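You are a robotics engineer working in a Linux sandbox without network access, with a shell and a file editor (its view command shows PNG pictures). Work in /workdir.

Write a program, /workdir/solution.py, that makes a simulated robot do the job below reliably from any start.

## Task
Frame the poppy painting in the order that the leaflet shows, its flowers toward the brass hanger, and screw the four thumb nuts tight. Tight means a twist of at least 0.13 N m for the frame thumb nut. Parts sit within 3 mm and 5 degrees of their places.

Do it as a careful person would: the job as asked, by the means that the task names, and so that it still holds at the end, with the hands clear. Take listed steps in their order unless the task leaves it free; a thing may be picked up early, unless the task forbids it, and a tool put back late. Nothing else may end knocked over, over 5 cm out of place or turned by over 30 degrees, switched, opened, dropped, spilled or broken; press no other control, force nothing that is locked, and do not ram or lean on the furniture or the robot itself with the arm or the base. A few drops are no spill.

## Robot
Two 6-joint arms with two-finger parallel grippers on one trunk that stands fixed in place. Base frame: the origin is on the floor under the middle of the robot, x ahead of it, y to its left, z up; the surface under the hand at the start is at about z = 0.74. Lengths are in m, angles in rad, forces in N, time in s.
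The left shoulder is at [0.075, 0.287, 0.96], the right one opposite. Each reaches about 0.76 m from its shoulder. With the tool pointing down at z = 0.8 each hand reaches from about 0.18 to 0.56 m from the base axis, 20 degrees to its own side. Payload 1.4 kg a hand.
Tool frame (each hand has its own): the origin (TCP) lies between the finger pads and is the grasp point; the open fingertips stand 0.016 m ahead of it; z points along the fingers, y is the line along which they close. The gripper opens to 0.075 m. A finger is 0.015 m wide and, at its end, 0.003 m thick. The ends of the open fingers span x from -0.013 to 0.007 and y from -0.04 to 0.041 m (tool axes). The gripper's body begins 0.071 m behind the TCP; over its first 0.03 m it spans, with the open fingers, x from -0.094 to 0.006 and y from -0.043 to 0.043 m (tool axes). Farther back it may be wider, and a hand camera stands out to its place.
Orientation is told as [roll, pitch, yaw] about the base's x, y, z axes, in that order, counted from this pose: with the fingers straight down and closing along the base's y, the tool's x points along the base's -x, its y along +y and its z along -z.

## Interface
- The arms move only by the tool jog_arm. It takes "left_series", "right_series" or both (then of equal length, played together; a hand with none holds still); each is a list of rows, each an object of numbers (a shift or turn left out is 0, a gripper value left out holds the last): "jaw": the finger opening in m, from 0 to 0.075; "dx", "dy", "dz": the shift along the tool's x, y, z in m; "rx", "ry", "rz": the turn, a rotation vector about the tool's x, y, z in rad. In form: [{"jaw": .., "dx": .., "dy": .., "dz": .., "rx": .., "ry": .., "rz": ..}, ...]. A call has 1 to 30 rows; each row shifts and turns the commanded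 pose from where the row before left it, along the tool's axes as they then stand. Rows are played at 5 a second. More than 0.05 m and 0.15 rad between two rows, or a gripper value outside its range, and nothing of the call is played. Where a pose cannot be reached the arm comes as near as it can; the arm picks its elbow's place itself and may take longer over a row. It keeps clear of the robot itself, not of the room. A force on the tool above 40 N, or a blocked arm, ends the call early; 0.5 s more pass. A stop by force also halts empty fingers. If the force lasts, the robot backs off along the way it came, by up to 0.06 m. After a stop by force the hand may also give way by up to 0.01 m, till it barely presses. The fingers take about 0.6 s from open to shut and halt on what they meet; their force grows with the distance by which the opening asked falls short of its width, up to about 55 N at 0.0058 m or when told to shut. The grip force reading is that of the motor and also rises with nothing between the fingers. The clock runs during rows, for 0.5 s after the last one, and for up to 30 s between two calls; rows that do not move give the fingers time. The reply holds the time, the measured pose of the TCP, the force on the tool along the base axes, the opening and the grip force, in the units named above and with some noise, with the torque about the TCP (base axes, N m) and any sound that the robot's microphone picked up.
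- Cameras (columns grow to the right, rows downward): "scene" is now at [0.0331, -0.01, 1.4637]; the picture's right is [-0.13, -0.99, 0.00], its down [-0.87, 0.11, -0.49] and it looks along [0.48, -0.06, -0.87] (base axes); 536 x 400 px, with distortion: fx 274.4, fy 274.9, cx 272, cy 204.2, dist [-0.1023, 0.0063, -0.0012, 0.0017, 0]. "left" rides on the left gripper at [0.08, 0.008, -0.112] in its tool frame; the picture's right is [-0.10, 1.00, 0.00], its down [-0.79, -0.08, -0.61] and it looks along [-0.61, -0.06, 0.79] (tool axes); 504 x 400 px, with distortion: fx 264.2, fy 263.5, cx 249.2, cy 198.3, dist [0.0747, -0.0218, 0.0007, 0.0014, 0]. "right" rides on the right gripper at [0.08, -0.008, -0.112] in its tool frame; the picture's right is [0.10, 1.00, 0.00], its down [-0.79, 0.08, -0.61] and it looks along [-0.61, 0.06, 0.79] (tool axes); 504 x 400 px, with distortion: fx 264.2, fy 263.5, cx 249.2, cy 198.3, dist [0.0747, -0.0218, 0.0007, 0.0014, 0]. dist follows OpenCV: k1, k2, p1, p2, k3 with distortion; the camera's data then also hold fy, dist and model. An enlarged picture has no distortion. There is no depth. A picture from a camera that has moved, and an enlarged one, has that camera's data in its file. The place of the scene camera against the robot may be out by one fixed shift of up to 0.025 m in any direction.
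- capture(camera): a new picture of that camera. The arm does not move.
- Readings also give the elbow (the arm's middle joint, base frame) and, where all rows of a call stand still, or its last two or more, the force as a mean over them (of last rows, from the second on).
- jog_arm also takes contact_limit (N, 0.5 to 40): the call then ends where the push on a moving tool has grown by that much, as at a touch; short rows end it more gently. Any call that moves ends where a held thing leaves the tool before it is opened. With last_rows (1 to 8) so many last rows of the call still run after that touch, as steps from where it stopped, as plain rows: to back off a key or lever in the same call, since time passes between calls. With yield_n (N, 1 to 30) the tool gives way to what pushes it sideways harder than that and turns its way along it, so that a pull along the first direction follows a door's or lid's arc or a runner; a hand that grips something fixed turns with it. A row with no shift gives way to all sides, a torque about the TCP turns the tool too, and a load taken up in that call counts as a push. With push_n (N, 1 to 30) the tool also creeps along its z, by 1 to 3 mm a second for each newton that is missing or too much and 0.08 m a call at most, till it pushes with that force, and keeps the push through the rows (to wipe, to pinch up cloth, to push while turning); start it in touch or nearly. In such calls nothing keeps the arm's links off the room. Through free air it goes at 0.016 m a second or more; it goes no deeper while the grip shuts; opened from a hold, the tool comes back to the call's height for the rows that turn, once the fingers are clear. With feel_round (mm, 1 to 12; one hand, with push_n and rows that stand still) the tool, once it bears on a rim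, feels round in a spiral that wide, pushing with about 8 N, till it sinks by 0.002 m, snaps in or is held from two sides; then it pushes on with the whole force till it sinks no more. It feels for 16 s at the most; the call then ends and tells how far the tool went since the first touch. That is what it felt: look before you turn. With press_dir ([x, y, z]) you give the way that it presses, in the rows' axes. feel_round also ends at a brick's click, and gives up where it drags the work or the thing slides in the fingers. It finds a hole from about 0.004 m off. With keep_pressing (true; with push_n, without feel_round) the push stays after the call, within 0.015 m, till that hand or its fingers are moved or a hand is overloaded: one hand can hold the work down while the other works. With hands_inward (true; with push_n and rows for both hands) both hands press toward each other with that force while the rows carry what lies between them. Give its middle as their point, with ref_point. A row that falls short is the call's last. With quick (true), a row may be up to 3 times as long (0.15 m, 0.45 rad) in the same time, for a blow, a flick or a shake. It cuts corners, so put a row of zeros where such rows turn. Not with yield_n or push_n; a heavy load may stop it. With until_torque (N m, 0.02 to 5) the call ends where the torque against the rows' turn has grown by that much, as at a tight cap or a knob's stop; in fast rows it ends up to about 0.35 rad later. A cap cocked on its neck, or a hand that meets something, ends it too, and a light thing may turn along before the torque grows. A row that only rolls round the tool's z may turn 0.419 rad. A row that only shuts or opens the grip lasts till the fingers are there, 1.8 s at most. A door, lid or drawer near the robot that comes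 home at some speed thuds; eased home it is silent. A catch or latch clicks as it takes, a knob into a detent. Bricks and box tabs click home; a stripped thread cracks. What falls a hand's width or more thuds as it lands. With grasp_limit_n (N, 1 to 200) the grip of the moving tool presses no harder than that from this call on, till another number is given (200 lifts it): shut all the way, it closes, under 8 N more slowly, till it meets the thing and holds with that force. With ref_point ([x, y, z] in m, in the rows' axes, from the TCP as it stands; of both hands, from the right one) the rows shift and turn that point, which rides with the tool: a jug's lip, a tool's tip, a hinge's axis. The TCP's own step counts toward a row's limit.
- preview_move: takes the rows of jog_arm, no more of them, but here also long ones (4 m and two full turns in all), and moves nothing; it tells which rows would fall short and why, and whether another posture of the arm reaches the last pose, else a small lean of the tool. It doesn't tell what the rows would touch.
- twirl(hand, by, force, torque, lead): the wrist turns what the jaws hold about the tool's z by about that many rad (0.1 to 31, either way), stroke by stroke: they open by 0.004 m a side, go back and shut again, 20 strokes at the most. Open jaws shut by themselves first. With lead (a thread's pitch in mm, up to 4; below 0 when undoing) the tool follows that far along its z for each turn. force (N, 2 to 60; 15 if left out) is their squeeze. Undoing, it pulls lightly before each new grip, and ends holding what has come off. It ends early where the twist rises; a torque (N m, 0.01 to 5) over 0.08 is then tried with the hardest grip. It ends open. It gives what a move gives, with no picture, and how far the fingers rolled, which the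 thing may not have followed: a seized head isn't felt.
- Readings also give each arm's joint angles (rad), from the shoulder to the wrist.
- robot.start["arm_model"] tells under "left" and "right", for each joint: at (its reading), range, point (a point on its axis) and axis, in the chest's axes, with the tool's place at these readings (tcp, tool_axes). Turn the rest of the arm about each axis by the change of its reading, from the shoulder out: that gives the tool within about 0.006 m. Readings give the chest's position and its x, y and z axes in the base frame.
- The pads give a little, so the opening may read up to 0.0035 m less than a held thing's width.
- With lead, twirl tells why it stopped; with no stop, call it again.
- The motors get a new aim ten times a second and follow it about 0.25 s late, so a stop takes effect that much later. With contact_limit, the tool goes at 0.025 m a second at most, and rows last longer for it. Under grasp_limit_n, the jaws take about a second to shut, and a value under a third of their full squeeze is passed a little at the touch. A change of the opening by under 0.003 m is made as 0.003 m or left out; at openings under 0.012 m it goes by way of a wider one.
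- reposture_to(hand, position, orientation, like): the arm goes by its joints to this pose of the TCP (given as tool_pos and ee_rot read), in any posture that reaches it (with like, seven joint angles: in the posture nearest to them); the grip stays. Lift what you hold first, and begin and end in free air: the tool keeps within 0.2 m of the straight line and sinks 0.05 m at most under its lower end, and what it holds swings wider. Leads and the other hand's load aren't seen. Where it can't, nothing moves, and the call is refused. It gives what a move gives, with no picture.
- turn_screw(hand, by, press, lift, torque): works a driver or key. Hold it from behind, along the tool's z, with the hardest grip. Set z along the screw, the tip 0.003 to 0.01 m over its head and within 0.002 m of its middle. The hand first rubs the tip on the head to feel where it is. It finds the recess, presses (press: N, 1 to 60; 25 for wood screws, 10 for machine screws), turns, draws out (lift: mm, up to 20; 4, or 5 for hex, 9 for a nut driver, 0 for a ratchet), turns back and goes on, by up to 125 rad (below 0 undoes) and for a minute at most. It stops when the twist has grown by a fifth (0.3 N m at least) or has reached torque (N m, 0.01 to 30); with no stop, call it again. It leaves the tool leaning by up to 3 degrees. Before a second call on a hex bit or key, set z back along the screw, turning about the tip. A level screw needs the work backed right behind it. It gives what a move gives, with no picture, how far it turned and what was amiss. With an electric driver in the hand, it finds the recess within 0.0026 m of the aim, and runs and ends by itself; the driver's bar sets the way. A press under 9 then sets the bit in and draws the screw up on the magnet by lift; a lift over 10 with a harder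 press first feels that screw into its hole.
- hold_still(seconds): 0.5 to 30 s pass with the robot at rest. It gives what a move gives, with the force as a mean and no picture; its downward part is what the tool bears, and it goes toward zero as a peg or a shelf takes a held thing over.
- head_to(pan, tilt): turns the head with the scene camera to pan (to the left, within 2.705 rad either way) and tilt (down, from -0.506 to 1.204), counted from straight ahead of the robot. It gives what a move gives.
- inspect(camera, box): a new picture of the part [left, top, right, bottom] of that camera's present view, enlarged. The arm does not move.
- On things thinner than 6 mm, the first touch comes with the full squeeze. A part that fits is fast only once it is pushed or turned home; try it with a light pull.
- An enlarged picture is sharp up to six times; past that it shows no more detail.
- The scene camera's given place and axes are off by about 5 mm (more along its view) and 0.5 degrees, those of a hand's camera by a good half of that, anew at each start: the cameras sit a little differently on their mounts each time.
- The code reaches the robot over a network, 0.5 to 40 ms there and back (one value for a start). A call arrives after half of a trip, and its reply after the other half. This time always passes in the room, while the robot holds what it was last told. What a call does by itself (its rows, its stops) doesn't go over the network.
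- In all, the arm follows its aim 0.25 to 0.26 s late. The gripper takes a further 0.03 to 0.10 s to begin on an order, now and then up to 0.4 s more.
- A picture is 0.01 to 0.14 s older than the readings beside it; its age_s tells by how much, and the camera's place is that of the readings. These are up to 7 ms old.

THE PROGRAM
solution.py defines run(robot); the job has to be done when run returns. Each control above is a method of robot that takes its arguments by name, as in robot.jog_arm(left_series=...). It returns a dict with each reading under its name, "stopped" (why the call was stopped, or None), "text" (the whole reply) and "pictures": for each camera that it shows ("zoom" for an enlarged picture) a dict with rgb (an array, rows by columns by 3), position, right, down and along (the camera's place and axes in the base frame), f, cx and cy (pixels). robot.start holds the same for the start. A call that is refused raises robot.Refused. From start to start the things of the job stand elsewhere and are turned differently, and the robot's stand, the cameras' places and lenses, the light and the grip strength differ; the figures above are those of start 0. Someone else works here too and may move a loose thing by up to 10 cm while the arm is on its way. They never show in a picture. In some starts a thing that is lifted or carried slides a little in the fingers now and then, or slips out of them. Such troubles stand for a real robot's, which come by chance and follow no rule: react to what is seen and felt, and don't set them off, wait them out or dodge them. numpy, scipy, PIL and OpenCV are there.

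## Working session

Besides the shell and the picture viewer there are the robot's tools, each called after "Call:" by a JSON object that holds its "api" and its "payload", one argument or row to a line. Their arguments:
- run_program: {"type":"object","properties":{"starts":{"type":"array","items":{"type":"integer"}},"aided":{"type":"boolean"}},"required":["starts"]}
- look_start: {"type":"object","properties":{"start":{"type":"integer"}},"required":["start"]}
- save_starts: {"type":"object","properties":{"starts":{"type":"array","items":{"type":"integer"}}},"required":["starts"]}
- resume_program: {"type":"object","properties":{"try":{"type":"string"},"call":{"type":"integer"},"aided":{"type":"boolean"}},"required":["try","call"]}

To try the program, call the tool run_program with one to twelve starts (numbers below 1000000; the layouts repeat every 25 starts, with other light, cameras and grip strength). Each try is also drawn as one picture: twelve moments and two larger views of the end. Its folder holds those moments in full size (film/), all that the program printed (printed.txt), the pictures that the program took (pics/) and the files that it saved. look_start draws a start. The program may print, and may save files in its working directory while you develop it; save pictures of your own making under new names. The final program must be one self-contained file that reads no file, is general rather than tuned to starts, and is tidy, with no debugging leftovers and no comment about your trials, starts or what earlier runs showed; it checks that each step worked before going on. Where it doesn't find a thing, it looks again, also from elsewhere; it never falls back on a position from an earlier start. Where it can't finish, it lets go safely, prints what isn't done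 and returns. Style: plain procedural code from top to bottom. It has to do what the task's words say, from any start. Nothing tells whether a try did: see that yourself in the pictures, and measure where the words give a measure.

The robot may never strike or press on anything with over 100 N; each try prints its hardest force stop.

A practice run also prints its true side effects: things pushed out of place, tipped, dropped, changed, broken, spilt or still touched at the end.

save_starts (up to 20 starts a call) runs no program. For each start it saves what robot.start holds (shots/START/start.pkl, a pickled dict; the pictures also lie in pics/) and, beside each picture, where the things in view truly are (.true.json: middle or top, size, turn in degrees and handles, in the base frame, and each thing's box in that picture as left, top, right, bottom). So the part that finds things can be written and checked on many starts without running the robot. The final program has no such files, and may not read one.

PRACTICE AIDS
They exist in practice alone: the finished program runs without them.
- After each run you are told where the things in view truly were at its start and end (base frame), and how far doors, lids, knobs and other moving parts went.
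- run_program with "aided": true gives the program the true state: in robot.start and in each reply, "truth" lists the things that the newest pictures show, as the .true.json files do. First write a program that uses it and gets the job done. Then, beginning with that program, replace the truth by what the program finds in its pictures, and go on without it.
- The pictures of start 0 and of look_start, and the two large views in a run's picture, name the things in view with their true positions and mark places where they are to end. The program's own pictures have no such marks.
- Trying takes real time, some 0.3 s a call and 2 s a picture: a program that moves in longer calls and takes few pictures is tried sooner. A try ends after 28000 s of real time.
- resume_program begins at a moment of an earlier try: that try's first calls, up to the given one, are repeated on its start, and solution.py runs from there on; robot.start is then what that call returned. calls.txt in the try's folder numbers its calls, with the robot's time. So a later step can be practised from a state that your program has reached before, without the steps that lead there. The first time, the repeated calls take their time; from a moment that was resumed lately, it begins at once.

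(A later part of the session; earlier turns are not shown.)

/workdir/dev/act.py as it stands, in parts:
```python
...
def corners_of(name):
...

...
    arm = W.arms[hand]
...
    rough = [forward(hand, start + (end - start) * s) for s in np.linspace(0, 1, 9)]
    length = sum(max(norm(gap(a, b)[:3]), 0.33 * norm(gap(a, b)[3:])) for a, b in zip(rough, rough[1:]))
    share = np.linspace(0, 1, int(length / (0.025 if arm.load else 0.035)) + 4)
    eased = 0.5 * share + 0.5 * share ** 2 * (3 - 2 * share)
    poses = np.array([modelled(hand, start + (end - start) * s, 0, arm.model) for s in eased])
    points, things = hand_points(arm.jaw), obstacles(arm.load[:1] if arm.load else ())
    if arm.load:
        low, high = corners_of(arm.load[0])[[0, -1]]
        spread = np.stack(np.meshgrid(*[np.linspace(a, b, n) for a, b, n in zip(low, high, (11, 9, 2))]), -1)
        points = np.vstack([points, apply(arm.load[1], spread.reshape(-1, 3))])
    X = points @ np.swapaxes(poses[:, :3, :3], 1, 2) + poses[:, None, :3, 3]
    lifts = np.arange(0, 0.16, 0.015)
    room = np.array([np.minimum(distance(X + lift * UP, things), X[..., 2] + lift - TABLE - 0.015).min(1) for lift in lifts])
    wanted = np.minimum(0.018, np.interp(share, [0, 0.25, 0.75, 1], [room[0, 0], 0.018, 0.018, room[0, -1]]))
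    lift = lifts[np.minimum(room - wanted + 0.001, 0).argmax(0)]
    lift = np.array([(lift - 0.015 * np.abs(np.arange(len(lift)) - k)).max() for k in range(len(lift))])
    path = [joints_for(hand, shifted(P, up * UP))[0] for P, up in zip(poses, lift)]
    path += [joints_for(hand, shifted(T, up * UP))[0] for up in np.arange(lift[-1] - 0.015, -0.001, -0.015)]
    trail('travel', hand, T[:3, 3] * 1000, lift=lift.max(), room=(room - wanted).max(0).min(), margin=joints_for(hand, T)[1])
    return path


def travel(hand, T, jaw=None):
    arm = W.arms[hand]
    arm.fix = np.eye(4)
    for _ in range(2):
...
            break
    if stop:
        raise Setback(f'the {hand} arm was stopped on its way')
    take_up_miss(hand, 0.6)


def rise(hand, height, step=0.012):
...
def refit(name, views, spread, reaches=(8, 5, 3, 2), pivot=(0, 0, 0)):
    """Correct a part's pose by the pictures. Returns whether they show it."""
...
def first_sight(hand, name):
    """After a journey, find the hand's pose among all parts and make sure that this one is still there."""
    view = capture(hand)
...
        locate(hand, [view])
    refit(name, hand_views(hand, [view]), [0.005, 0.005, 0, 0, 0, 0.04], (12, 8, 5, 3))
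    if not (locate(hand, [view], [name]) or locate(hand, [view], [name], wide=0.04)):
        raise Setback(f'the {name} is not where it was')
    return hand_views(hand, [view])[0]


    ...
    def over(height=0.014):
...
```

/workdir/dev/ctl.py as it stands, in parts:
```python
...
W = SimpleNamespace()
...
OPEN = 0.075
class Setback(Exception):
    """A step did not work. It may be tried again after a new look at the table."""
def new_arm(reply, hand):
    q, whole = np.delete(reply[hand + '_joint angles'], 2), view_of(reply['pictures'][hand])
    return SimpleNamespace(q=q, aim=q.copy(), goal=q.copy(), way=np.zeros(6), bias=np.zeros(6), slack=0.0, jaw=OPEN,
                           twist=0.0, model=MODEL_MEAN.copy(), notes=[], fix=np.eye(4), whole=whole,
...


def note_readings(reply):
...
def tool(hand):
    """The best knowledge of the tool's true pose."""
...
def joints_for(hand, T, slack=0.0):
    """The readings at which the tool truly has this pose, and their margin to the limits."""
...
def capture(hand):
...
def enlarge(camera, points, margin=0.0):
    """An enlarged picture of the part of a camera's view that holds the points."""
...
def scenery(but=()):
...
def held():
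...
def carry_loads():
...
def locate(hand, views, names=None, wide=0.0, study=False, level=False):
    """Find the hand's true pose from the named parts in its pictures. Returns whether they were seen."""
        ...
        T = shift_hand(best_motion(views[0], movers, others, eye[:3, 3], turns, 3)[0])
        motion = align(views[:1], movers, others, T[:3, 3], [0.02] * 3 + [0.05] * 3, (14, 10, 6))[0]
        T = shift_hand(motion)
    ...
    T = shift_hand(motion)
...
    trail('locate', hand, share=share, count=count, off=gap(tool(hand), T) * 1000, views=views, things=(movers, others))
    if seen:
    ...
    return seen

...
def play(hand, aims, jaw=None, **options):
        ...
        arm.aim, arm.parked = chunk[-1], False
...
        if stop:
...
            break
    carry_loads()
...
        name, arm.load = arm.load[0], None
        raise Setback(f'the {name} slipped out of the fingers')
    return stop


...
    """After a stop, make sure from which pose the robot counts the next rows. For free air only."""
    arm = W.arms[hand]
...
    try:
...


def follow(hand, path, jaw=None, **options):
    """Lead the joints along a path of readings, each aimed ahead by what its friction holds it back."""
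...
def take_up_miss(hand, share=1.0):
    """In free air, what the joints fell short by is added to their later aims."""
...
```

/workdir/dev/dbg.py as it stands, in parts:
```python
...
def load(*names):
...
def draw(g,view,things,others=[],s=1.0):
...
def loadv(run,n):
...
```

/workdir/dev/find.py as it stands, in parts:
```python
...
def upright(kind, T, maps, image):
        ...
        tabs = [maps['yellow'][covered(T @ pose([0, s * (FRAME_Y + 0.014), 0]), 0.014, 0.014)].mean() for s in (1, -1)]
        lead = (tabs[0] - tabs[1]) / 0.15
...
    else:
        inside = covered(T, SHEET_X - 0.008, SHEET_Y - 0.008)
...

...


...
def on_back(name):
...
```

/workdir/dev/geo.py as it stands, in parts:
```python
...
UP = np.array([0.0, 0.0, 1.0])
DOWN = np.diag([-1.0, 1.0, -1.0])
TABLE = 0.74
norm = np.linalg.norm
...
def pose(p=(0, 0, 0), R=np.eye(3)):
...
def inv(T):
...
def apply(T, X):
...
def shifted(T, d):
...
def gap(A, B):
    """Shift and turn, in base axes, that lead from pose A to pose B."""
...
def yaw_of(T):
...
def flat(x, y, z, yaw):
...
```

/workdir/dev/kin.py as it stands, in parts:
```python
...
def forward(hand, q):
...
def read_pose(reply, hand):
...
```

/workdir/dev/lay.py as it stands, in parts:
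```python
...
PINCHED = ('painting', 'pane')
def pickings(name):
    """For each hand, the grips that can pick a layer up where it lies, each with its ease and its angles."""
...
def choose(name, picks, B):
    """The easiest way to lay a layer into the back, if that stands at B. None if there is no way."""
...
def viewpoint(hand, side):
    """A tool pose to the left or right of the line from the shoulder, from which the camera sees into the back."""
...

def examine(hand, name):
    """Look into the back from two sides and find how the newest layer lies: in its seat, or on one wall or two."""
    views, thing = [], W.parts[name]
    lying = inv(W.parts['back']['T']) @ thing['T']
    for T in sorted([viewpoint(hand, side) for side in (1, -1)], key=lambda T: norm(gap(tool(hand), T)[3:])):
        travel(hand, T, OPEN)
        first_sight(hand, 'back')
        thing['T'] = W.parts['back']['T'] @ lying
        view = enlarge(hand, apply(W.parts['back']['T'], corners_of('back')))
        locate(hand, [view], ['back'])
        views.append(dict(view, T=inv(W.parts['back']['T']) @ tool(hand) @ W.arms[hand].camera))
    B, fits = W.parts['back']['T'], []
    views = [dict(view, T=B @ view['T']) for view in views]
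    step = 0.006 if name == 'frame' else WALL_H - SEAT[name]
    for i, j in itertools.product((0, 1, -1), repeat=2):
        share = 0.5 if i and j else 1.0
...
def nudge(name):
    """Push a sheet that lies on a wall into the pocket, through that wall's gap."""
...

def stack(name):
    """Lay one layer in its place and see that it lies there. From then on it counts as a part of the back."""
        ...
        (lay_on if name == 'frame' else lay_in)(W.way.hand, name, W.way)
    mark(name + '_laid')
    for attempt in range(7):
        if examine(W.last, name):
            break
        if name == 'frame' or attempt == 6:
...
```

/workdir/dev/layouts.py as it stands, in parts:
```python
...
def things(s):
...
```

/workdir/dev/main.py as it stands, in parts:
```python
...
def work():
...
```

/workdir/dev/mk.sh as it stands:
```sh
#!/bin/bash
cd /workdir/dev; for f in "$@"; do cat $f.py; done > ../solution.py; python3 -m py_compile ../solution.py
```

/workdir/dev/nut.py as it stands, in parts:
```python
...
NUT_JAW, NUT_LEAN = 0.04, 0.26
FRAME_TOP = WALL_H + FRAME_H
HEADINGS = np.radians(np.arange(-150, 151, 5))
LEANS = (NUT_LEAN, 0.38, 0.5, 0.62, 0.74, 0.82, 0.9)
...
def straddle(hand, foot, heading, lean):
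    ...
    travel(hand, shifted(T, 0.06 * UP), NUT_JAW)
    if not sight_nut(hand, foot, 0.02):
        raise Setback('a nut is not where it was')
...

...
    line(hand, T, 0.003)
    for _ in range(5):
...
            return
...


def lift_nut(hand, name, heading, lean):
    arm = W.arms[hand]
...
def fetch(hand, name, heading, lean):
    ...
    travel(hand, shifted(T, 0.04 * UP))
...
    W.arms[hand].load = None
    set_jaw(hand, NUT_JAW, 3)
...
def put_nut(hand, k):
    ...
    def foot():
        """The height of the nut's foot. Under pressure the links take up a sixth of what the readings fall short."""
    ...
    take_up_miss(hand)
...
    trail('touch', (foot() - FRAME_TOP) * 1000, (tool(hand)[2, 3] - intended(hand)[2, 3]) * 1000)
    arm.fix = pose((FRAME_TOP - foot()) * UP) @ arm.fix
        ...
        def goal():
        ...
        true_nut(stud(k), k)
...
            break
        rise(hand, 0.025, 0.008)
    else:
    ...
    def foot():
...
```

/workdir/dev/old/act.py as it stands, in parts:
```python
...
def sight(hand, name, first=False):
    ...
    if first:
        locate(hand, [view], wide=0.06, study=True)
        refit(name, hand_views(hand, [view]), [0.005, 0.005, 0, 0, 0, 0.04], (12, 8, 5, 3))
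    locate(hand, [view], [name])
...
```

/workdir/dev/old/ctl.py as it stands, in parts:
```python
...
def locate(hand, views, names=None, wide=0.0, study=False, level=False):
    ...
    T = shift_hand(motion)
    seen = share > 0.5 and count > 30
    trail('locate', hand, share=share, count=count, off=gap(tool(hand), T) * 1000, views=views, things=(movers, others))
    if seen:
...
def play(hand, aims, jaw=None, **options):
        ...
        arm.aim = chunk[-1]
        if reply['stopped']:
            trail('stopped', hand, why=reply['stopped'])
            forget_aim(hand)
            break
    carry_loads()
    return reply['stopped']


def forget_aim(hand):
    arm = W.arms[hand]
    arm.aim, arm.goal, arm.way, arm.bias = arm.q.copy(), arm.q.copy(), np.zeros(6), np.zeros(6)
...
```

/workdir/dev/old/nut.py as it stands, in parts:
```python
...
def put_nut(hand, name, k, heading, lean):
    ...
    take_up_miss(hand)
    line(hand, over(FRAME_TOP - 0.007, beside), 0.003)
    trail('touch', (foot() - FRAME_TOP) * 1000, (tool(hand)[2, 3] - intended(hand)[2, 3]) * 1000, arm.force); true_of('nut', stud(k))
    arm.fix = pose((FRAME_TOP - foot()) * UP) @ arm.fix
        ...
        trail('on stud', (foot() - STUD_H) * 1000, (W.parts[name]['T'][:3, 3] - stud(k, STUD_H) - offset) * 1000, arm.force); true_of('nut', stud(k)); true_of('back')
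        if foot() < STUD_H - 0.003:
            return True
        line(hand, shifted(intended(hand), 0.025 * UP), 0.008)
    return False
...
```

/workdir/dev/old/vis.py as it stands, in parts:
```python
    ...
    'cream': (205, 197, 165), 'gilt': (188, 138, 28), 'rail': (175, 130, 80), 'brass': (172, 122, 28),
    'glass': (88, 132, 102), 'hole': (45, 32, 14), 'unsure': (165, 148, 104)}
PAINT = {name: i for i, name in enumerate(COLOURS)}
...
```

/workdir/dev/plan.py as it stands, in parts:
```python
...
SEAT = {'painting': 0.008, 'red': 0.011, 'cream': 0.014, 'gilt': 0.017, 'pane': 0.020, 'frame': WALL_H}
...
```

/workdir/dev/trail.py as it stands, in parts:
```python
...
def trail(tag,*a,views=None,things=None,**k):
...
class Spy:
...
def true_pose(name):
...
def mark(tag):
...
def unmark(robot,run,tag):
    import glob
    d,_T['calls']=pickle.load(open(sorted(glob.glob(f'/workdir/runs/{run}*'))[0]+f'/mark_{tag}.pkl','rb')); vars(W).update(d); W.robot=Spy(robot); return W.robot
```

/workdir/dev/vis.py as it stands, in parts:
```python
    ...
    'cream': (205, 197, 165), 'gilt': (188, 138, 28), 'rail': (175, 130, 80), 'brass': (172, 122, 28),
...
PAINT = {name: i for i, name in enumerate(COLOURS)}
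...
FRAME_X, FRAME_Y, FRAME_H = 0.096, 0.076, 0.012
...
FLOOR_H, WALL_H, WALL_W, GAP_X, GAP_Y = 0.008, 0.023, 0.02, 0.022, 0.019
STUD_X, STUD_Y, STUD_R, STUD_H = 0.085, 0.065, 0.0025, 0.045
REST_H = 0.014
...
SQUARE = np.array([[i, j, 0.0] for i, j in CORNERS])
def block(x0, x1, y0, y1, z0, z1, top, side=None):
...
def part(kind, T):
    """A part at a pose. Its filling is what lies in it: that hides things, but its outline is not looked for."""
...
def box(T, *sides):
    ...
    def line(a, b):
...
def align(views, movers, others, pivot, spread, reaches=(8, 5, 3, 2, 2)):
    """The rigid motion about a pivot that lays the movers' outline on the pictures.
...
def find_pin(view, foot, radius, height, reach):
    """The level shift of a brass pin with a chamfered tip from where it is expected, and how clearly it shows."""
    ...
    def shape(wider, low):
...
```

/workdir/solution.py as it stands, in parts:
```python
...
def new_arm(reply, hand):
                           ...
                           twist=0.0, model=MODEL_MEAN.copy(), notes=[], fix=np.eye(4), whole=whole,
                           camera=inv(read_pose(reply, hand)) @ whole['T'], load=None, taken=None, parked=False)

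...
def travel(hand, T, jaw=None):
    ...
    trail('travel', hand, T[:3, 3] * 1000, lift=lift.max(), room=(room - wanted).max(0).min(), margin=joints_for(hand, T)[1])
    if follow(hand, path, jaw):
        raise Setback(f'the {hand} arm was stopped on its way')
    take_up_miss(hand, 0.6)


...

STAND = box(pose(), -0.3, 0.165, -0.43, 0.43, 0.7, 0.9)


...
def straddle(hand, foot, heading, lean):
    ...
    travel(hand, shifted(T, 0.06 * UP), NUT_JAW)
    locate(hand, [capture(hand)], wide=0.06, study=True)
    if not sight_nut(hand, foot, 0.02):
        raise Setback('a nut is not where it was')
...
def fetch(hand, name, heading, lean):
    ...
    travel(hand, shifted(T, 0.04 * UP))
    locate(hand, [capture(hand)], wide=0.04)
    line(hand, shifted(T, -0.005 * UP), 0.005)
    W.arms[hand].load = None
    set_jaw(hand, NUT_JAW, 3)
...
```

```bash
cd /workdir/dev; python3 - <<'E'
import re
def sub(f,a,b,n=1):
    s=open(f).read(); assert s.count(a)>=1,(f,a); assert n!=1 or s.count(a)==1,(f,a,s.count(a)); open(f,'w').write(s.replace(a,b))
# colours under the pane
sub('vis.py',"""'glass': (88, 132, 102), 'hole': (45, 32, 14), 'unsure': (165, 148, 104)}""",
"""'glass': (88, 132, 102), 'glazed red': (100, 66, 54), 'glazed cream': (132, 124, 97), 'unsure': (165, 148, 104)}""")
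# shortfalls
sub('ctl.py',"""camera=inv(read_pose(reply, hand)) @ whole['T'], load=None, taken=None, parked=False)""",
"""camera=inv(read_pose(reply, hand)) @ whole['T'], load=None, taken=None, parked=False,
                           adrift=False)""")
sub('ctl.py',"""        if reply['stopped']:
            trail('stopped', hand, why=reply['stopped'])
            arm.aim, arm.goal, arm.way, arm.bias = arm.q.copy(), arm.q.copy(), np.zeros(6), np.zeros(6)
            break
    carry_loads()
    if arm.load and 'left the tool' in (reply['stopped'] or ''):
        name, arm.load = arm.load[0], None
        raise Setback(f'the {name} slipped out of the fingers')
    return reply['stopped']
""","""        stop = reply['stopped'] or ('out of reach' if 'out of reach' in reply['text'] else '')
        if stop:
            trail('stopped', hand, why=reply['stopped'] or [line for line in reply['text'].splitlines() if 'out of reach' in line])
            arm.aim, arm.goal, arm.way, arm.bias, arm.adrift = arm.q.copy(), arm.q.copy(), np.zeros(6), np.zeros(6), True
            break
    carry_loads()
    if arm.load and 'left the tool' in stop:
        name, arm.load = arm.load[0], None
        raise Setback(f'the {name} slipped out of the fingers')
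    return stop


def renew_aim(hand):
    \"\"\"After a stop, make sure from which pose the robot counts the next rows. For free air only.\"\"\"
    arm = W.arms[hand]
    T = forward(hand, arm.aim)
    try:
        note_readings(W.robot.reposture_to(hand=hand, position=T[:3, 3].tolist(), like=np.insert(arm.aim, 2, 0).tolist(),
                                           orientation=Rotation.from_matrix(T[:3, :3] @ DOWN).as_euler('xyz').tolist()))
        arm.adrift = False
    except W.robot.Refused as reason:
        print('The aim could not be renewed:', reason)
""")
sub('ctl.py',"""    seen = share > 0.5 and count > 30
""","""    seen = share > 0.5 and count > (100 if study else 30) or share > 0.62 and count > 15 and not wide
""")
sub('act.py','''def travel(hand, T, jaw=None):
    """Swing by the joints to a pose, raised on the way as far as hand and load need to pass over things."""
    arm = W.arms[hand]
    start = arm.goal.copy()
    arm.fix = np.eye(4)
    end = joints_for(hand, T)[0]
''','''def way_to(hand, T):
    """A swing by the joints to a pose, raised on the way as far as hand and load need to pass over things."""
    arm = W.arms[hand]
    start, end = arm.goal, joints_for(hand, T)[0]
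''')
sub('act.py','''    if follow(hand, path, jaw):
        raise Setback(f'the {hand} arm was stopped on its way')
    take_up_miss(hand, 0.6)
''','''    return path


def travel(hand, T, jaw=None):
    arm = W.arms[hand]
    arm.fix = np.eye(4)
    for _ in range(2):
        if arm.adrift:
            renew_aim(hand)
        stop = follow(hand, way_to(hand, T), jaw)
        if stop != 'out of reach':
            break
    if stop:
        raise Setback(f'the {hand} arm was stopped on its way')
    take_up_miss(hand, 0.6)
''')
sub('act.py','''    locate(hand, [view], wide=0.06, study=True)
    refit(name''','''    if not locate(hand, [view], wide=0.045, study=True):
        locate(hand, [view])
    refit(name''')
sub('find.py',"""STAND = box(pose(), -0.3, 0.165, -0.43, 0.43, 0.7, 0.9)
""","""STAND = dict(part('box', pose()), blocks=np.array([block(-0.3, 0.158, -0.43, 0.43, 0.7, 0.9, 'unsure')] + [
    block(-0.3, 0.135, s * 0.24, s * 0.36, 0.9, 1.05, 'unsure') for s in (1, -1)]))
""")
sub('find.py',"""        lead = (tabs[0] - tabs[1]) / 0.15
""","""        lead = (tabs[0] - tabs[1]) / 0.15
        if kind in W.parts:
            lead += 0.6 * np.sign(W.parts[kind]['T'][:3, 0] @ T[:3, 0])
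""")
sub('nut.py',"""    locate(hand, [capture(hand)], wide=0.06, study=True)
    if not sight_nut""","""    if not sight_nut""")
sub('nut.py',"""    locate(hand, [capture(hand)], wide=0.04)
    line(hand, shifted(T, -0.005 * UP), 0.005)
""","""    touch_down(hand, shifted(T, 0.002 * UP))
""")
sub('nut.py',"""def lift_nut(hand""",'''def touch_down(hand, T):
    """Lower the tool to a pose and on, until what it holds bears on something."""
    line(hand, T, 0.003)
    for _ in range(5):
        before = tool(hand)[2, 3]
        rise(hand, -0.004, 0.002)
        trail('down', (before - tool(hand)[2, 3]) * 1000)
        if before - tool(hand)[2, 3] < 0.0018:
            return
    raise Setback('the nut meets nothing where it is put down')


def lift_nut(hand''')
sub('nut.py',"""    line(hand, over(FRAME_TOP - 0.007, beside), 0.003)
""","""    touch_down(hand, over(FRAME_TOP, beside))
""")
sub('nut.py',"""        if foot() < STUD_H - 0.003:
            break
""","""        if -0.0082 < foot() - STUD_H < -0.0034:
            break
""")
E
grep -n "'hole'" *.py | grep -v "^exp\|^t[0-9]\|^p[0-9]" | head; python3 - <<'E'
import pickle,sys
sys.path.insert(0,'/workdir/dev')
E
grep -rn "out of reach" /workdir/runs/03[234]*/*.txt | cut -c1-420 | head -5
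```

```text
/workdir/runs/033_start2/trail.txt:4:[2 6s 3r] over [  3.09  34.94  19.79 -51.56  14.88   4.71] ["right hand out of reach, approached as far as the arm can: row 13 (row 13: the arm would meet the robot's body; short by 0.009 m and 0.0 rad)", "right joints allow a turn about the tool's z of: [0.0, -3.142]"] ['stopped', 'text', 'clock', 'right hand out of reach, approached as far as the arm can', "right joints allow a 
/workdir/runs/033_start2/trail.txt:11:[7 16s 9r] far [   2.68 -478.04  970.84 -476.1     4.36    1.15] ["right hand out of reach, approached as far as the arm can: row 3 (row 3: the arm can't take that pose from this posture; short by 0.017 m and 0.0 rad)", "right joints allow a turn about the tool's z of: [2.094, -2.094]"] ['stopped', 'text', 'clock', 'right hand out of reach, approached as far as the arm can', "rig
```

```bash
cd /workdir/dev; cat > ed.py <<'E'
def sub(f,a,b,n=1):
    f='/workdir/dev/'+f
    s=open(f).read(); assert s.count(a)>=1,(f,a); assert n!=1 or s.count(a)==1,(f,a,s.count(a)); open(f,'w').write(s.replace(a,b))
E
python3 - <<'E'
from ed import sub
sub('lay.py','''def stack(name):''','''def glaze():
    """Under the frame little of the back shows. The sheets' edges, duller under the pane, then help to find it."""
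    back = W.parts['back']
    dull = {PAINT['red']: 'glazed red', PAINT['cream']: 'glazed cream', PAINT['table']: 'glazed cream'}
    sheets = [np.r_[b[:6], [PAINT[dull.get(paint, 'unsure')] for paint in b[6:]]] for b in back['filling']]
    back['blocks'], back['filling'] = np.vstack([back['blocks']] + sheets), []


def stack(name):''')
sub('lay.py','''    mark(name + '_laid')
''','''    mark(name + '_laid')
    if name == 'frame':
        glaze()
''')
sub('trail.py',"""vars(W).update(d); W.robot=Spy(robot); return W.robot""","""vars(W).update(d); W.robot=Spy(robot)
    if run<'035':
        for t in list(W.parts.values())+W.room:
            for b in list(t['blocks'])+t['filling']: b[6:]=np.where(b[6:]==10,11,b[6:])
            for b in t['rods']: b[5]=11 if b[5]==10 else b[5]
        W.room[0]=STAND
        for a in W.arms.values(): a.adrift=False
        if 'frame' in W.laid: glaze()
    return W.robot""")
E
cat > t20.py <<'E'
from dbg import *
g=load('geo','kin','vis','ctl','plan','act','find','shove','lay')
globals().update(g)
import re
def conv(things):
    for t in things:
        for b in list(t['blocks'])+t['filling']: b[6:]=np.where(b[6:]==10,11,b[6:])
        for b in t['rods']: b[5]=11 if b[5]==10 else b[5]
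ims=[]
for run,n in (('032_start2',191),('032_start21',197),('032_start2',203),('032_start2',211)):
    tag,a,views,things,tools=loadv(run,n)
    allt=things[0]+things[1]; conv(allt)
    back=[p for p in allt if p['kind']=='back'][0]
    W.parts={'back':back}; glaze()
    others=[t for t in allt if t is not back]
    for v in views:
        m,share,count,cov=align([v],[back],others,back['T'][:3,3],[.003]*3+[.006]*3,(7,4,3,2))
        print(run,n,gap(back['T'],m@back['T'])*1000,share,count)
        ims.append(draw(g,v,[dict(back,T=m@back['T'])],others,1.3))
cv2.imwrite('/tmp/a.png',np.vstack([np.hstack(ims[:3]),np.hstack(ims[3:6])]))
E
python3 t20.py
```

```text
032_start2 191 [ 0.2363 -0.3485  1.6549 -2.8413  1.8022  1.493 ] 0.6125 147
032_start2 191 [-0.0717 -0.2625 -3.445  -5.2081 -1.229  -0.3561] 0.6196581196581197 145
032_start21 197 [ 2.096   4.1969  1.1654 -2.4996 -0.1308  4.571 ] 0.2625 63
032_start21 197 [-1.9026  0.1943 -3.6935 -1.198  -1.7658 14.2972] 0.5942622950819673 146
032_start2 203 [-0.1136 -0.1751  0.0681  0.3498 -0.1938  1.0605] 0.6125461254612546 169
032_start2 211 [ 0.3471 -0.3743 -0.8404  0.5461  0.0391 -2.3634] 0.5211267605633803 74Traceback (most recent call last):
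  File "/workdir/dev/t20.py", line 20, in <module>
    cv2.imwrite('/tmp/a.png',np.vstack([np.hstack(ims[:3]),np.hstack(ims[3:6])]))
                                                           ~~~~~~~~~^^^^^^^^^^
    return _nx.concatenate(arrs, 1, dtype=dtype, casting=casting)
           ~~~~~~~~~~~~~~~^^^^^^^^^^^^^^^^^^^^^^^^^^^^^^^^^^^^^^^
ValueError: all the input array dimensions except for the concatenation axis must match exactly, but along dimension 0, the array at index 0 has size 515 and the array at index 1 has size 520
```

View /tmp/a.png

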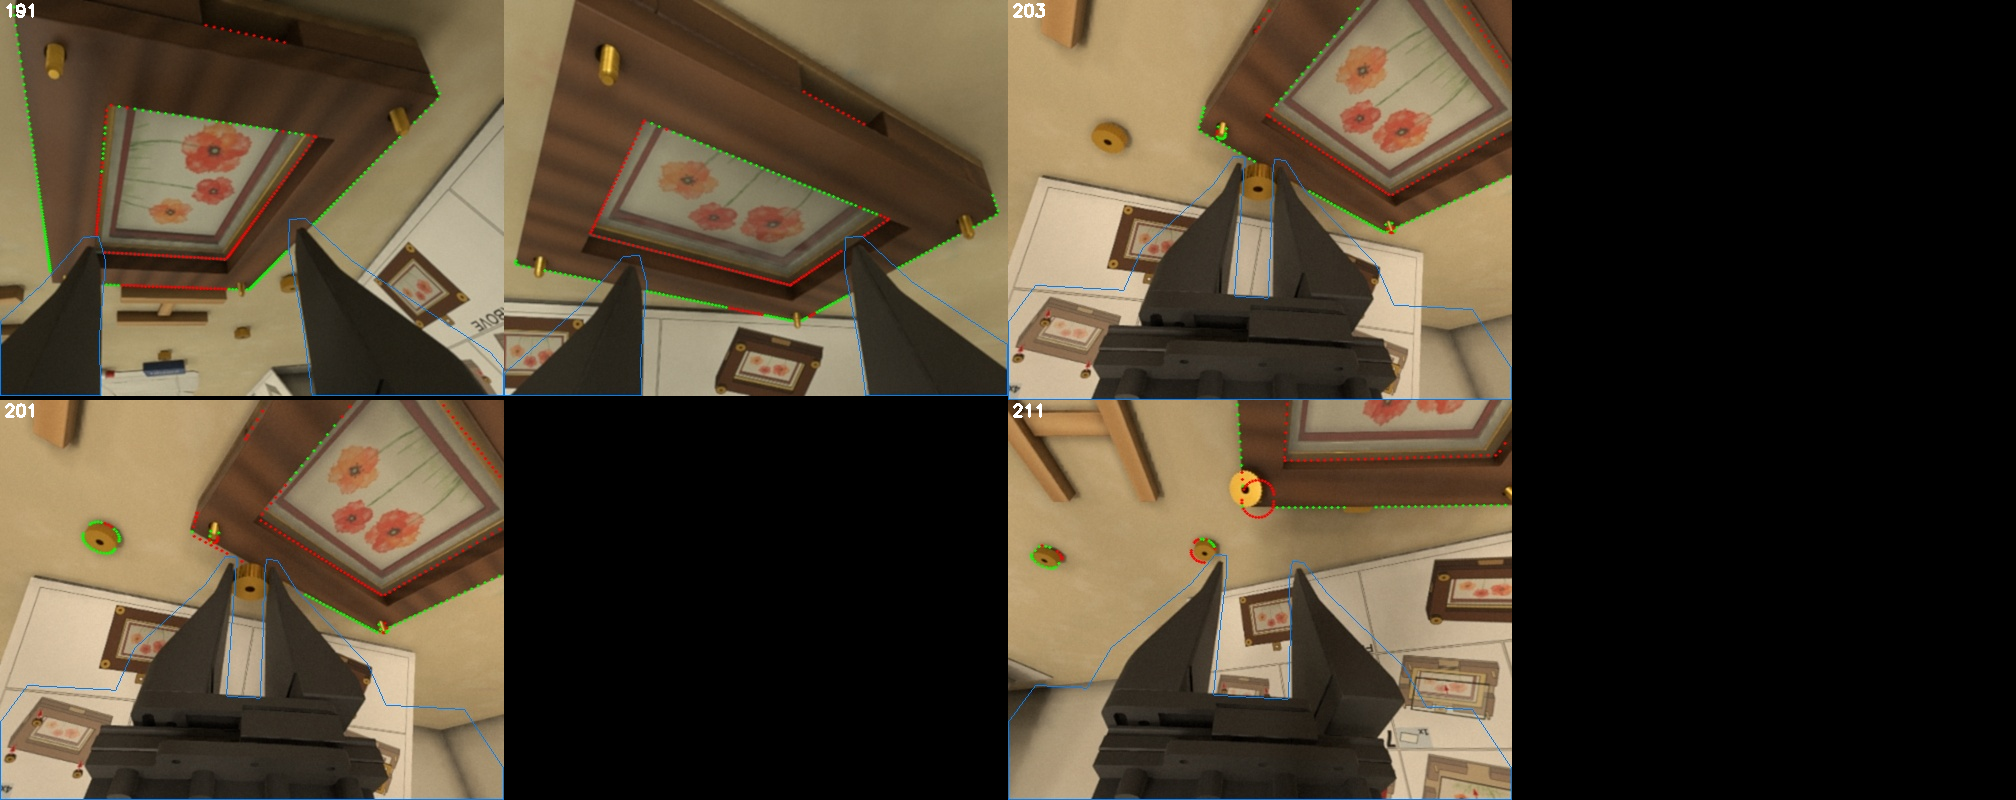

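```bash
cd /workdir/dev; cat >> dbg.py <<'E'

def tile(ims,cols,f='/tmp/a.png'):
    W_=max(i.shape[1] for i in ims); H=max(i.shape[0] for i in ims)
    ims=[cv2.copyMakeBorder(i,0,H-i.shape[0],0,W_-i.shape[1],0) for i in ims]
    while len(ims)%cols: ims.append(ims[0]*0)
    cv2.imwrite(f,np.vstack([np.hstack(ims[i:i+cols]) for i in range(0,len(ims),cols)]))
E
sed -i '$d' t20.py; echo "tile(ims,3)" >> t20.py; python3 t20.py >/dev/null
```

```text
(no output)
```

View /tmp/a.png

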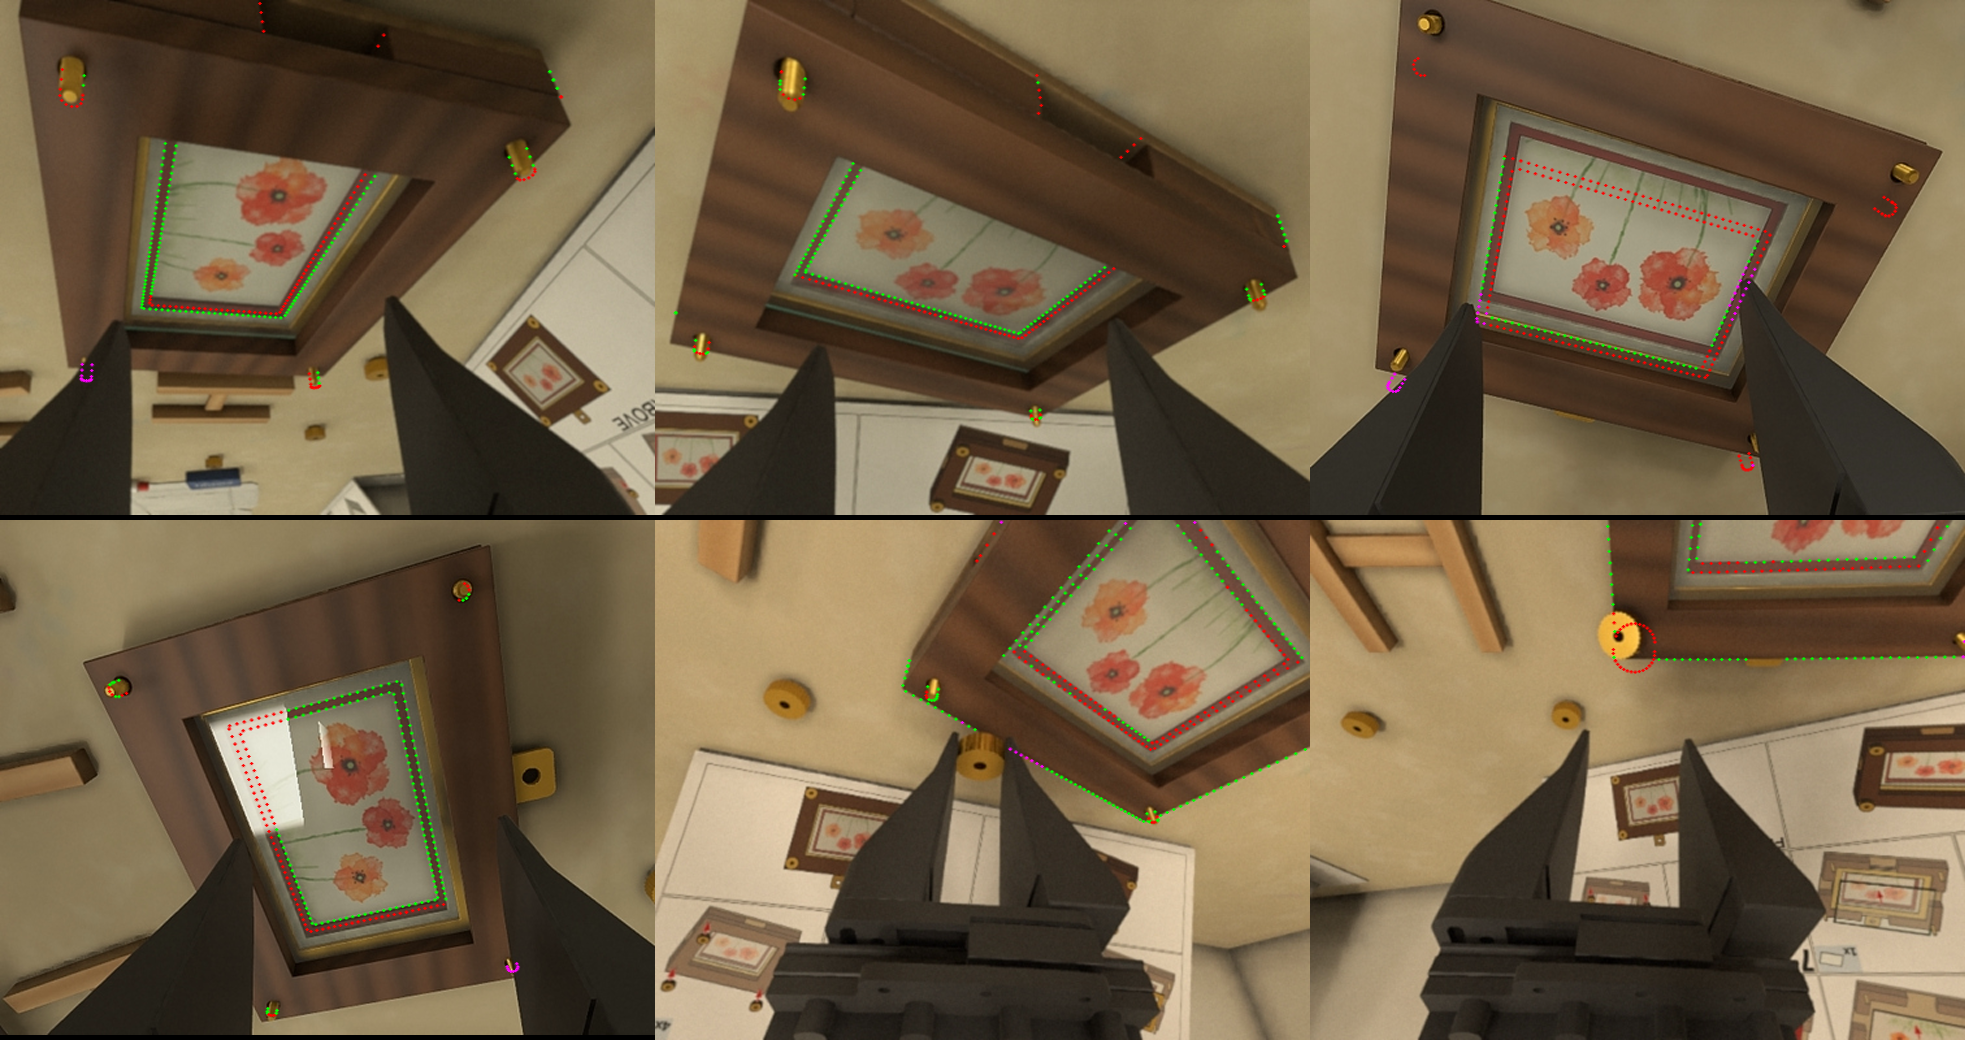

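```bash
cd /workdir/dev; python3 - <<'E'
from ed import sub
s=open('lay.py').read()
a=s.index('def glaze():'); 
s=s[:a]+'''def absorb(name):
    """From now on a layer counts as a part of the back. Under the pane the sheets look duller."""
    back, thing = W.parts['back'], W.parts.pop(name)
    blocks = thing['blocks'] + SEAT[name] * np.r_[UP, UP, 0, 0]
    if name == 'frame':
        turned = np.round((yaw_of(thing['T']) - yaw_of(back['T'])) / np.pi) * np.pi
        back['T'] = flat(*thing['T'][:2, 3], TABLE, yaw_of(thing['T']) - turned)
        back['blocks'] = np.vstack([back['blocks'], blocks])
    else:
        back['filling'] = back['filling'] + list(blocks)
    if name == 'pane':
        dull = {PAINT['red']: 'glazed red', PAINT['cream']: 'glazed cream', PAINT['table']: 'glazed cream'}
        back['filling'] = [np.r_[b[:6], [PAINT[dull.get(paint, 'unsure')] for paint in b[6:]]] for b in back['filling']]
    W.laid.append(name)


def stack(name):
    """Lay one layer in its place and see that it lies there."""
    if not (held() or on_back(name)):
        W.way = choose(name, pickings(name), W.parts['back']['T'])
        if not W.way:
            raise Setback(f'no hand can bring the {name} to the back')
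        trail('WAY', name, W.way.hand, W.way.score, W.way.grip.side, np.degrees(W.way.pick + W.way.place), W.way.grip.cost)
        (take_by_pinch if name in PINCHED else take_by_border)(W.way.hand, name, W.way)
    if held():
        (lay_on if name == 'frame' else lay_in)(W.way.hand, name, W.way)
    mark(name + '_laid')
    for attempt in range(7):
        if studs_show(W.last) if name == 'frame' else examine(W.last, name):
            break
        if name == 'frame' or attempt == 6:
            raise Setback(f'the {name} does not lie flat')
        nudge(name)
    absorb(name)
    mark(name)
'''
open('lay.py','w').write(s)
sub('lay.py','''def examine(hand, name):
    """Look into the back from two sides and find how the newest layer lies: in its seat, or on one wall or two."""
    views, thing = [], W.parts[name]
    lying = inv(W.parts['back']['T']) @ thing['T']
    for T in sorted([viewpoint(hand, side) for side in (1, -1)], key=lambda T: norm(gap(tool(hand), T)[3:])):
        travel(hand, T, OPEN)
        first_sight(hand, 'back')
        thing['T'] = W.parts['back']['T'] @ lying
        view = enlarge(hand, apply(W.parts['back']['T'], corners_of('back')))
        locate(hand, [view], ['back'])
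        views.append(dict(view, T=inv(W.parts['back']['T']) @ tool(hand) @ W.arms[hand].camera))
    B, fits = W.parts['back']['T'], []
    views = [dict(view, T=B @ view['T']) for view in views]
    step = 0.006 if name == 'frame' else WALL_H - SEAT[name]
''','''def look_from_both_sides(hand, anchor, rider):
    """Two enlarged views of the back, placed by the part that is the anchor. The rider keeps its place on that part."""
    views, riding = [], inv(W.parts[anchor]['T']) @ W.parts[rider]['T']
    for T in sorted([viewpoint(hand, side) for side in (1, -1)], key=lambda T: norm(gap(tool(hand), T)[3:])):
        travel(hand, T, OPEN)
        first_sight(hand, anchor)
        W.parts[rider]['T'] = W.parts[anchor]['T'] @ riding
        view = enlarge(hand, apply(W.parts['back']['T'], corners_of('back')))
        locate(hand, [view], [anchor])
        views.append(dict(view, T=inv(W.parts[anchor]['T']) @ tool(hand) @ W.arms[hand].camera))
    return [dict(view, T=W.parts[anchor]['T'] @ view['T']) for view in views]


def studs_show(hand):
    """Whether the studs stand out of the frame's holes. One of them may be hidden."""
    views = look_from_both_sides(hand, 'frame', 'back')
    holes = apply(W.parts['frame']['T'], SQUARE * [STUD_X, STUD_Y, 0] + FRAME_H * UP)
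    scores = [max(find_pin(view, hole, STUD_R, STUD_H - FRAME_TOP, 0.003)[1] for view in views) for hole in holes]
    trail('SEAT frame', np.array(scores), views=views, things=([W.parts['frame']], scenery(['frame'])))
    true_pose('frame')
    return sorted(scores)[1] > 0.45


def examine(hand, name):
    """Find how the newest sheet lies in the back. Returns whether it is in its seat, not on one wall or two."""
    views = look_from_both_sides(hand, 'back', name)
    thing, B, step, fits = W.parts[name], W.parts['back']['T'], WALL_H - SEAT[name], []
    lying = inv(B) @ thing['T']
''')
sub('nut.py',"FRAME_TOP = WALL_H + FRAME_H\n","")
sub('vis.py',"STUD_X, STUD_Y, STUD_R","FRAME_TOP = WALL_H + FRAME_H\nSTUD_X, STUD_Y, STUD_R")
sub('trail.py',"""        if 'frame' in W.laid: glaze()
""","""        if 'pane' in W.laid:
            dull = {PAINT['red']: 'glazed red', PAINT['cream']: 'glazed cream', PAINT['table']: 'glazed cream'}
            back=W.parts['back']; back['filling'] = [np.r_[b[:6], [PAINT[dull.get(paint, 'unsure')] for paint in b[6:]]] for b in back['filling']]
""")
E
cat > t20.py <<'E'
from dbg import *
g=load('geo','kin','vis','ctl','plan','act','find','shove','lay')
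globals().update(g)
import re
def conv(things):
    for t in things:
        for b in list(t['blocks'])+t['filling']: b[6:]=np.where(b[6:]==10,11,b[6:])
        for b in t['rods']: b[5]=11 if b[5]==10 else b[5]
ims=[]
for run,n in (('032_start2',191),('032_start21',197),('032_start2',203),('032_start2',211)):
    tag,a,views,things,tools=loadv(run,n)
    allt=things[0]+things[1]; conv(allt)
    back=[p for p in allt if p['kind']=='back'][0]
    dull = {PAINT['red']: 'glazed red', PAINT['cream']: 'glazed cream', PAINT['table']: 'glazed cream'}
    back['filling'] = [np.r_[b[:6], [PAINT[dull.get(paint, 'unsure')] for paint in b[6:]]] for b in back['filling']]
    mover=([p for p in allt if p['kind']=='frame']+[back])[0]
    others=[t for t in allt if t is not mover]
    for v in views:
        m,share,count,cov=align([v],[mover],others,back['T'][:3,3],[.008]*3+[.006]*3,(40,20,12,7,4,3,2))
        v=dict(v,T=inv(m)@v['T'])
        holes=apply(mover['T'],SQUARE*[STUD_X,STUD_Y,0]+(FRAME_H if mover is not back else FRAME_TOP)*UP)
        print(run,n,gap(back['T'],m@back['T'])*1000,round(share,2),count,[round(float(find_pin(v,h,STUD_R,0.01,0.003)[1]),2) for h in holes],
           'false',[round(float(find_pin(v,h,STUD_R,0.01,0.003)[1]),2) for h in apply(mover['T'],SQUARE*[STUD_X-0.02,STUD_Y,0]+(FRAME_H if mover is not back else FRAME_TOP)*UP)])
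        ims.append(draw(g,v,[mover],others,1.0))
tile(ims,3)
E
python3 t20.py
```

```text
032_start2 191 [-0.0169 -0.2008 -0.0901 -1.2503 -1.0738  0.5014] 0.79 155 [0.84, 0.05, 0.49, 0.73] false [0.02, 0.2, 0.0, 0.02]
032_start2 191 [-0.175  -0.0042  0.1412 -0.886   0.7647 -2.0958] 0.83 130 [0.63, 0.79, 0.68, 0.56] false [0.04, 0.05, 0.0, 0.03]
032_start21 197 [ -9.1363   4.0469   1.9313   2.5406  11.899  -13.4381] 0.96 164 [0.59, 0.54, 0.76, 0.74] false [0.05, 0.02, 0.01, -0.0]
032_start21 197 [-0.0588 -0.0223 -0.079  -0.896   0.1479 -0.2597] 0.97 132 [0.56, 0.69, 0.81, 0.65] false [0.09, 0.02, 0.02, 0.09]
032_start2 203 [ 0.1615  0.0698 -0.1471  1.047   0.4351  0.4234] 0.88 93 [0.68, 0.54, 0.07, 0.08] false [0.03, -0.0, 0.01, 0.05]
032_start2 211 [  7.6789  -3.8436 -14.3306  -0.1874   0.5202  -2.4163] 0.51 46 [0.4, 0.11, -0.01, -0.01] false [0.06, 0.03, -0.01, 0.08]
```

View /tmp/a.png

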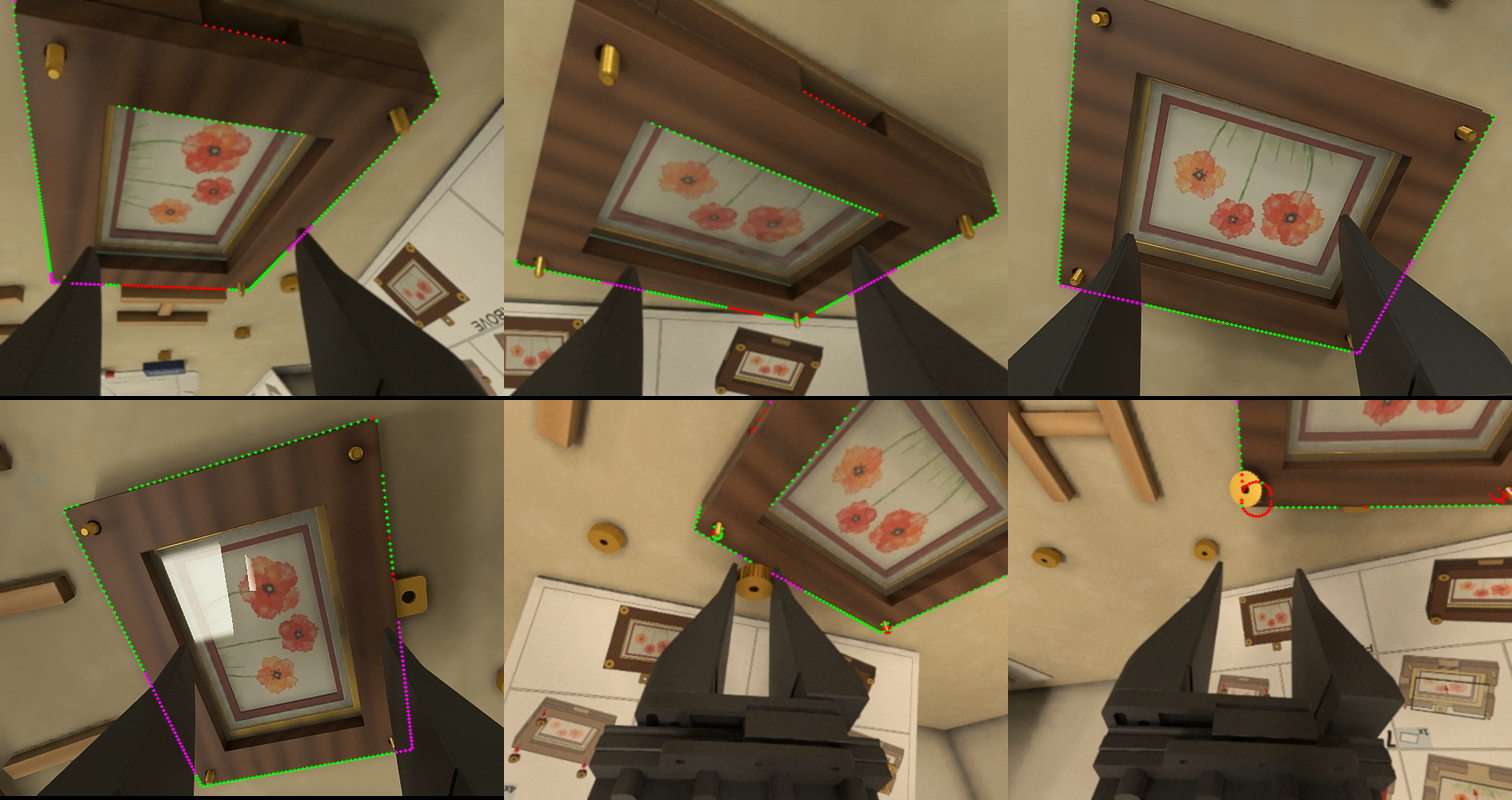

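```bash
cd /workdir/dev; sed -i 's/sorted(scores)\[1\] > 0.45/sorted(scores)[1] > 0.35/' lay.py; cat > res.sh <<'E'
#!/bin/bash
# res.sh RUN TAG [extra python line]
cat > res.py <<P

def run(robot):
    robot = unmark(robot, '$1', '$2')
    try:
        ${3:-pass}
        work()
        print('The painting is framed and the four nuts are tight.')
    except Setback as trouble:
        print('Stopped', trouble)
    trail('END', W.laid, W.tight, W.setbacks)
P
./mk.sh geo kin vis ctl plan act find shove lay nut trail main res; grep "MARK $2 " ../runs/$1/trail.txt
E
chmod +x res.sh; ./mk.sh geo kin vis ctl plan act find shove lay nut trail main && python3 chk.py; ./res.sh 032_start2 frame "insist(survey)"
```

```text
unused ['run', 'rx', 'swing', 'tilt_of', 'unmark', 'wrap']
dups {'view_of'}
[260 466s 637r] MARK frame call 260 
```

Call:
{"api": "resume_program", "payload": {
  "try": "032_start2",
  "call": 260,
  "aided": true
}}

```text
start 2: the program ran to its end; ended at 1283 s after 559 calls; force stops 0; side effects: none; picture: runs/035_start2/film.png
truly, at the start (base frame, m): frame back middle [0.482, -0.035, 0.763], turned 86.0 degrees; poppy painting middle [0.473, -0.277, 0.755], turned -102.0 degrees; red window mount middle [0.279, 0.032, 0.755], turned -96.0 degrees; cream window mount middle [0.317, -0.359, 0.755], turned -97.0 degrees; gilt slip middle [0.284, -0.179, 0.755], turned -87.0 degrees; acrylic pane middle [0.308, 0.219, 0.755], turned -71.0 degrees; walnut frame middle [0.496, 0.201, 0.746], turned -77.0 degrees; frame thumb nut middle [0.567, -0.397, 0.746], turned -64.0 degrees; frame thumb nut middle [0.22, -0.294, 0.746], turned -68.0 degrees; frame thumb nut middle [0.596, -0.232, 0.746], turned -95.0 degrees;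 frame thumb nut middle [0.454, -0.494, 0.746], turned 6.0 degrees; sheet rest middle [0.279, 0.032, 0.747], turned -96.0 degrees; sheet rest middle [0.317, -0.359, 0.747], turned -97.0 degrees; sheet rest middle [0.473, -0.277, 0.747], turned -102.0 degrees; sheet rest middle [0.284, -0.179, 0.747], turned -87.0 degrees; sheet rest middle [0.308, 0.219, 0.747], turned -71.0 degrees
truly, at the end (base frame, m): frame back middle [0.443, -0.101, 0.763], turned -74.0 degrees; poppy painting middle [0.432, -0.104, 0.749], turned -74.0 degrees; red window mount middle [0.432, -0.104, 0.752], turned -74.0 degrees; cream window mount middle [0.432, -0.104, 0.755], turned 106.0 degrees; gilt slip middle [0.432, -0.104, 0.758], turned -74.0 degrees; acrylic pane middle [0.431, -0.103, 0.761], turned -74.0 degrees; walnut frame middle [0.432, -0.104, 0.769], turned -74.0 degrees; frame thumb nut middle [0.346, -0.04, 0.782], turned 5.0 degrees; frame thumb nut middle [0.518, -0.168, 0.782], turned 31.0 degrees; frame thumb nut middle [0.471, -0.004, 0.782], turned -90.0 degrees; frame thumb nut middle [0.393, -0.204, 0.782], turned 60.0 degrees; sheet rest middle [0.317, -0.359, 0.747], turned -97.0 degrees; red tube middle [0.313, -0.589, 0.748], turned -5.0 degrees; sheet rest middle [0.309, 0.218, 0.747], turned -71.0 degrees; white box right front ear middle [0.278, -0.702, 0.741], turned to -0.0 degrees (shut 90.0, open 0.0); white box inner wall middle [0.383, -0.65, 0.741], turned to -0.0 degrees (shut 90.0, open 0.0)
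truly, parts that move: white box inner wall turns from 90 (shut) to 0 (open) degrees: -0 at the start, -0 to -0 on the way, -0 at the end; white box right front ear turns from 90 (shut) to 0 (open) degrees: -0 at the start, -0 to -0 on the way, -0 at the end; white box wall top turns from 90 (shut) to 0 (open) degrees: -0 at the start, -0 to -0 on the way, -0 at the end
Setback: the fingers did not close on the part
The painting is framed and the four nuts are tight.
```

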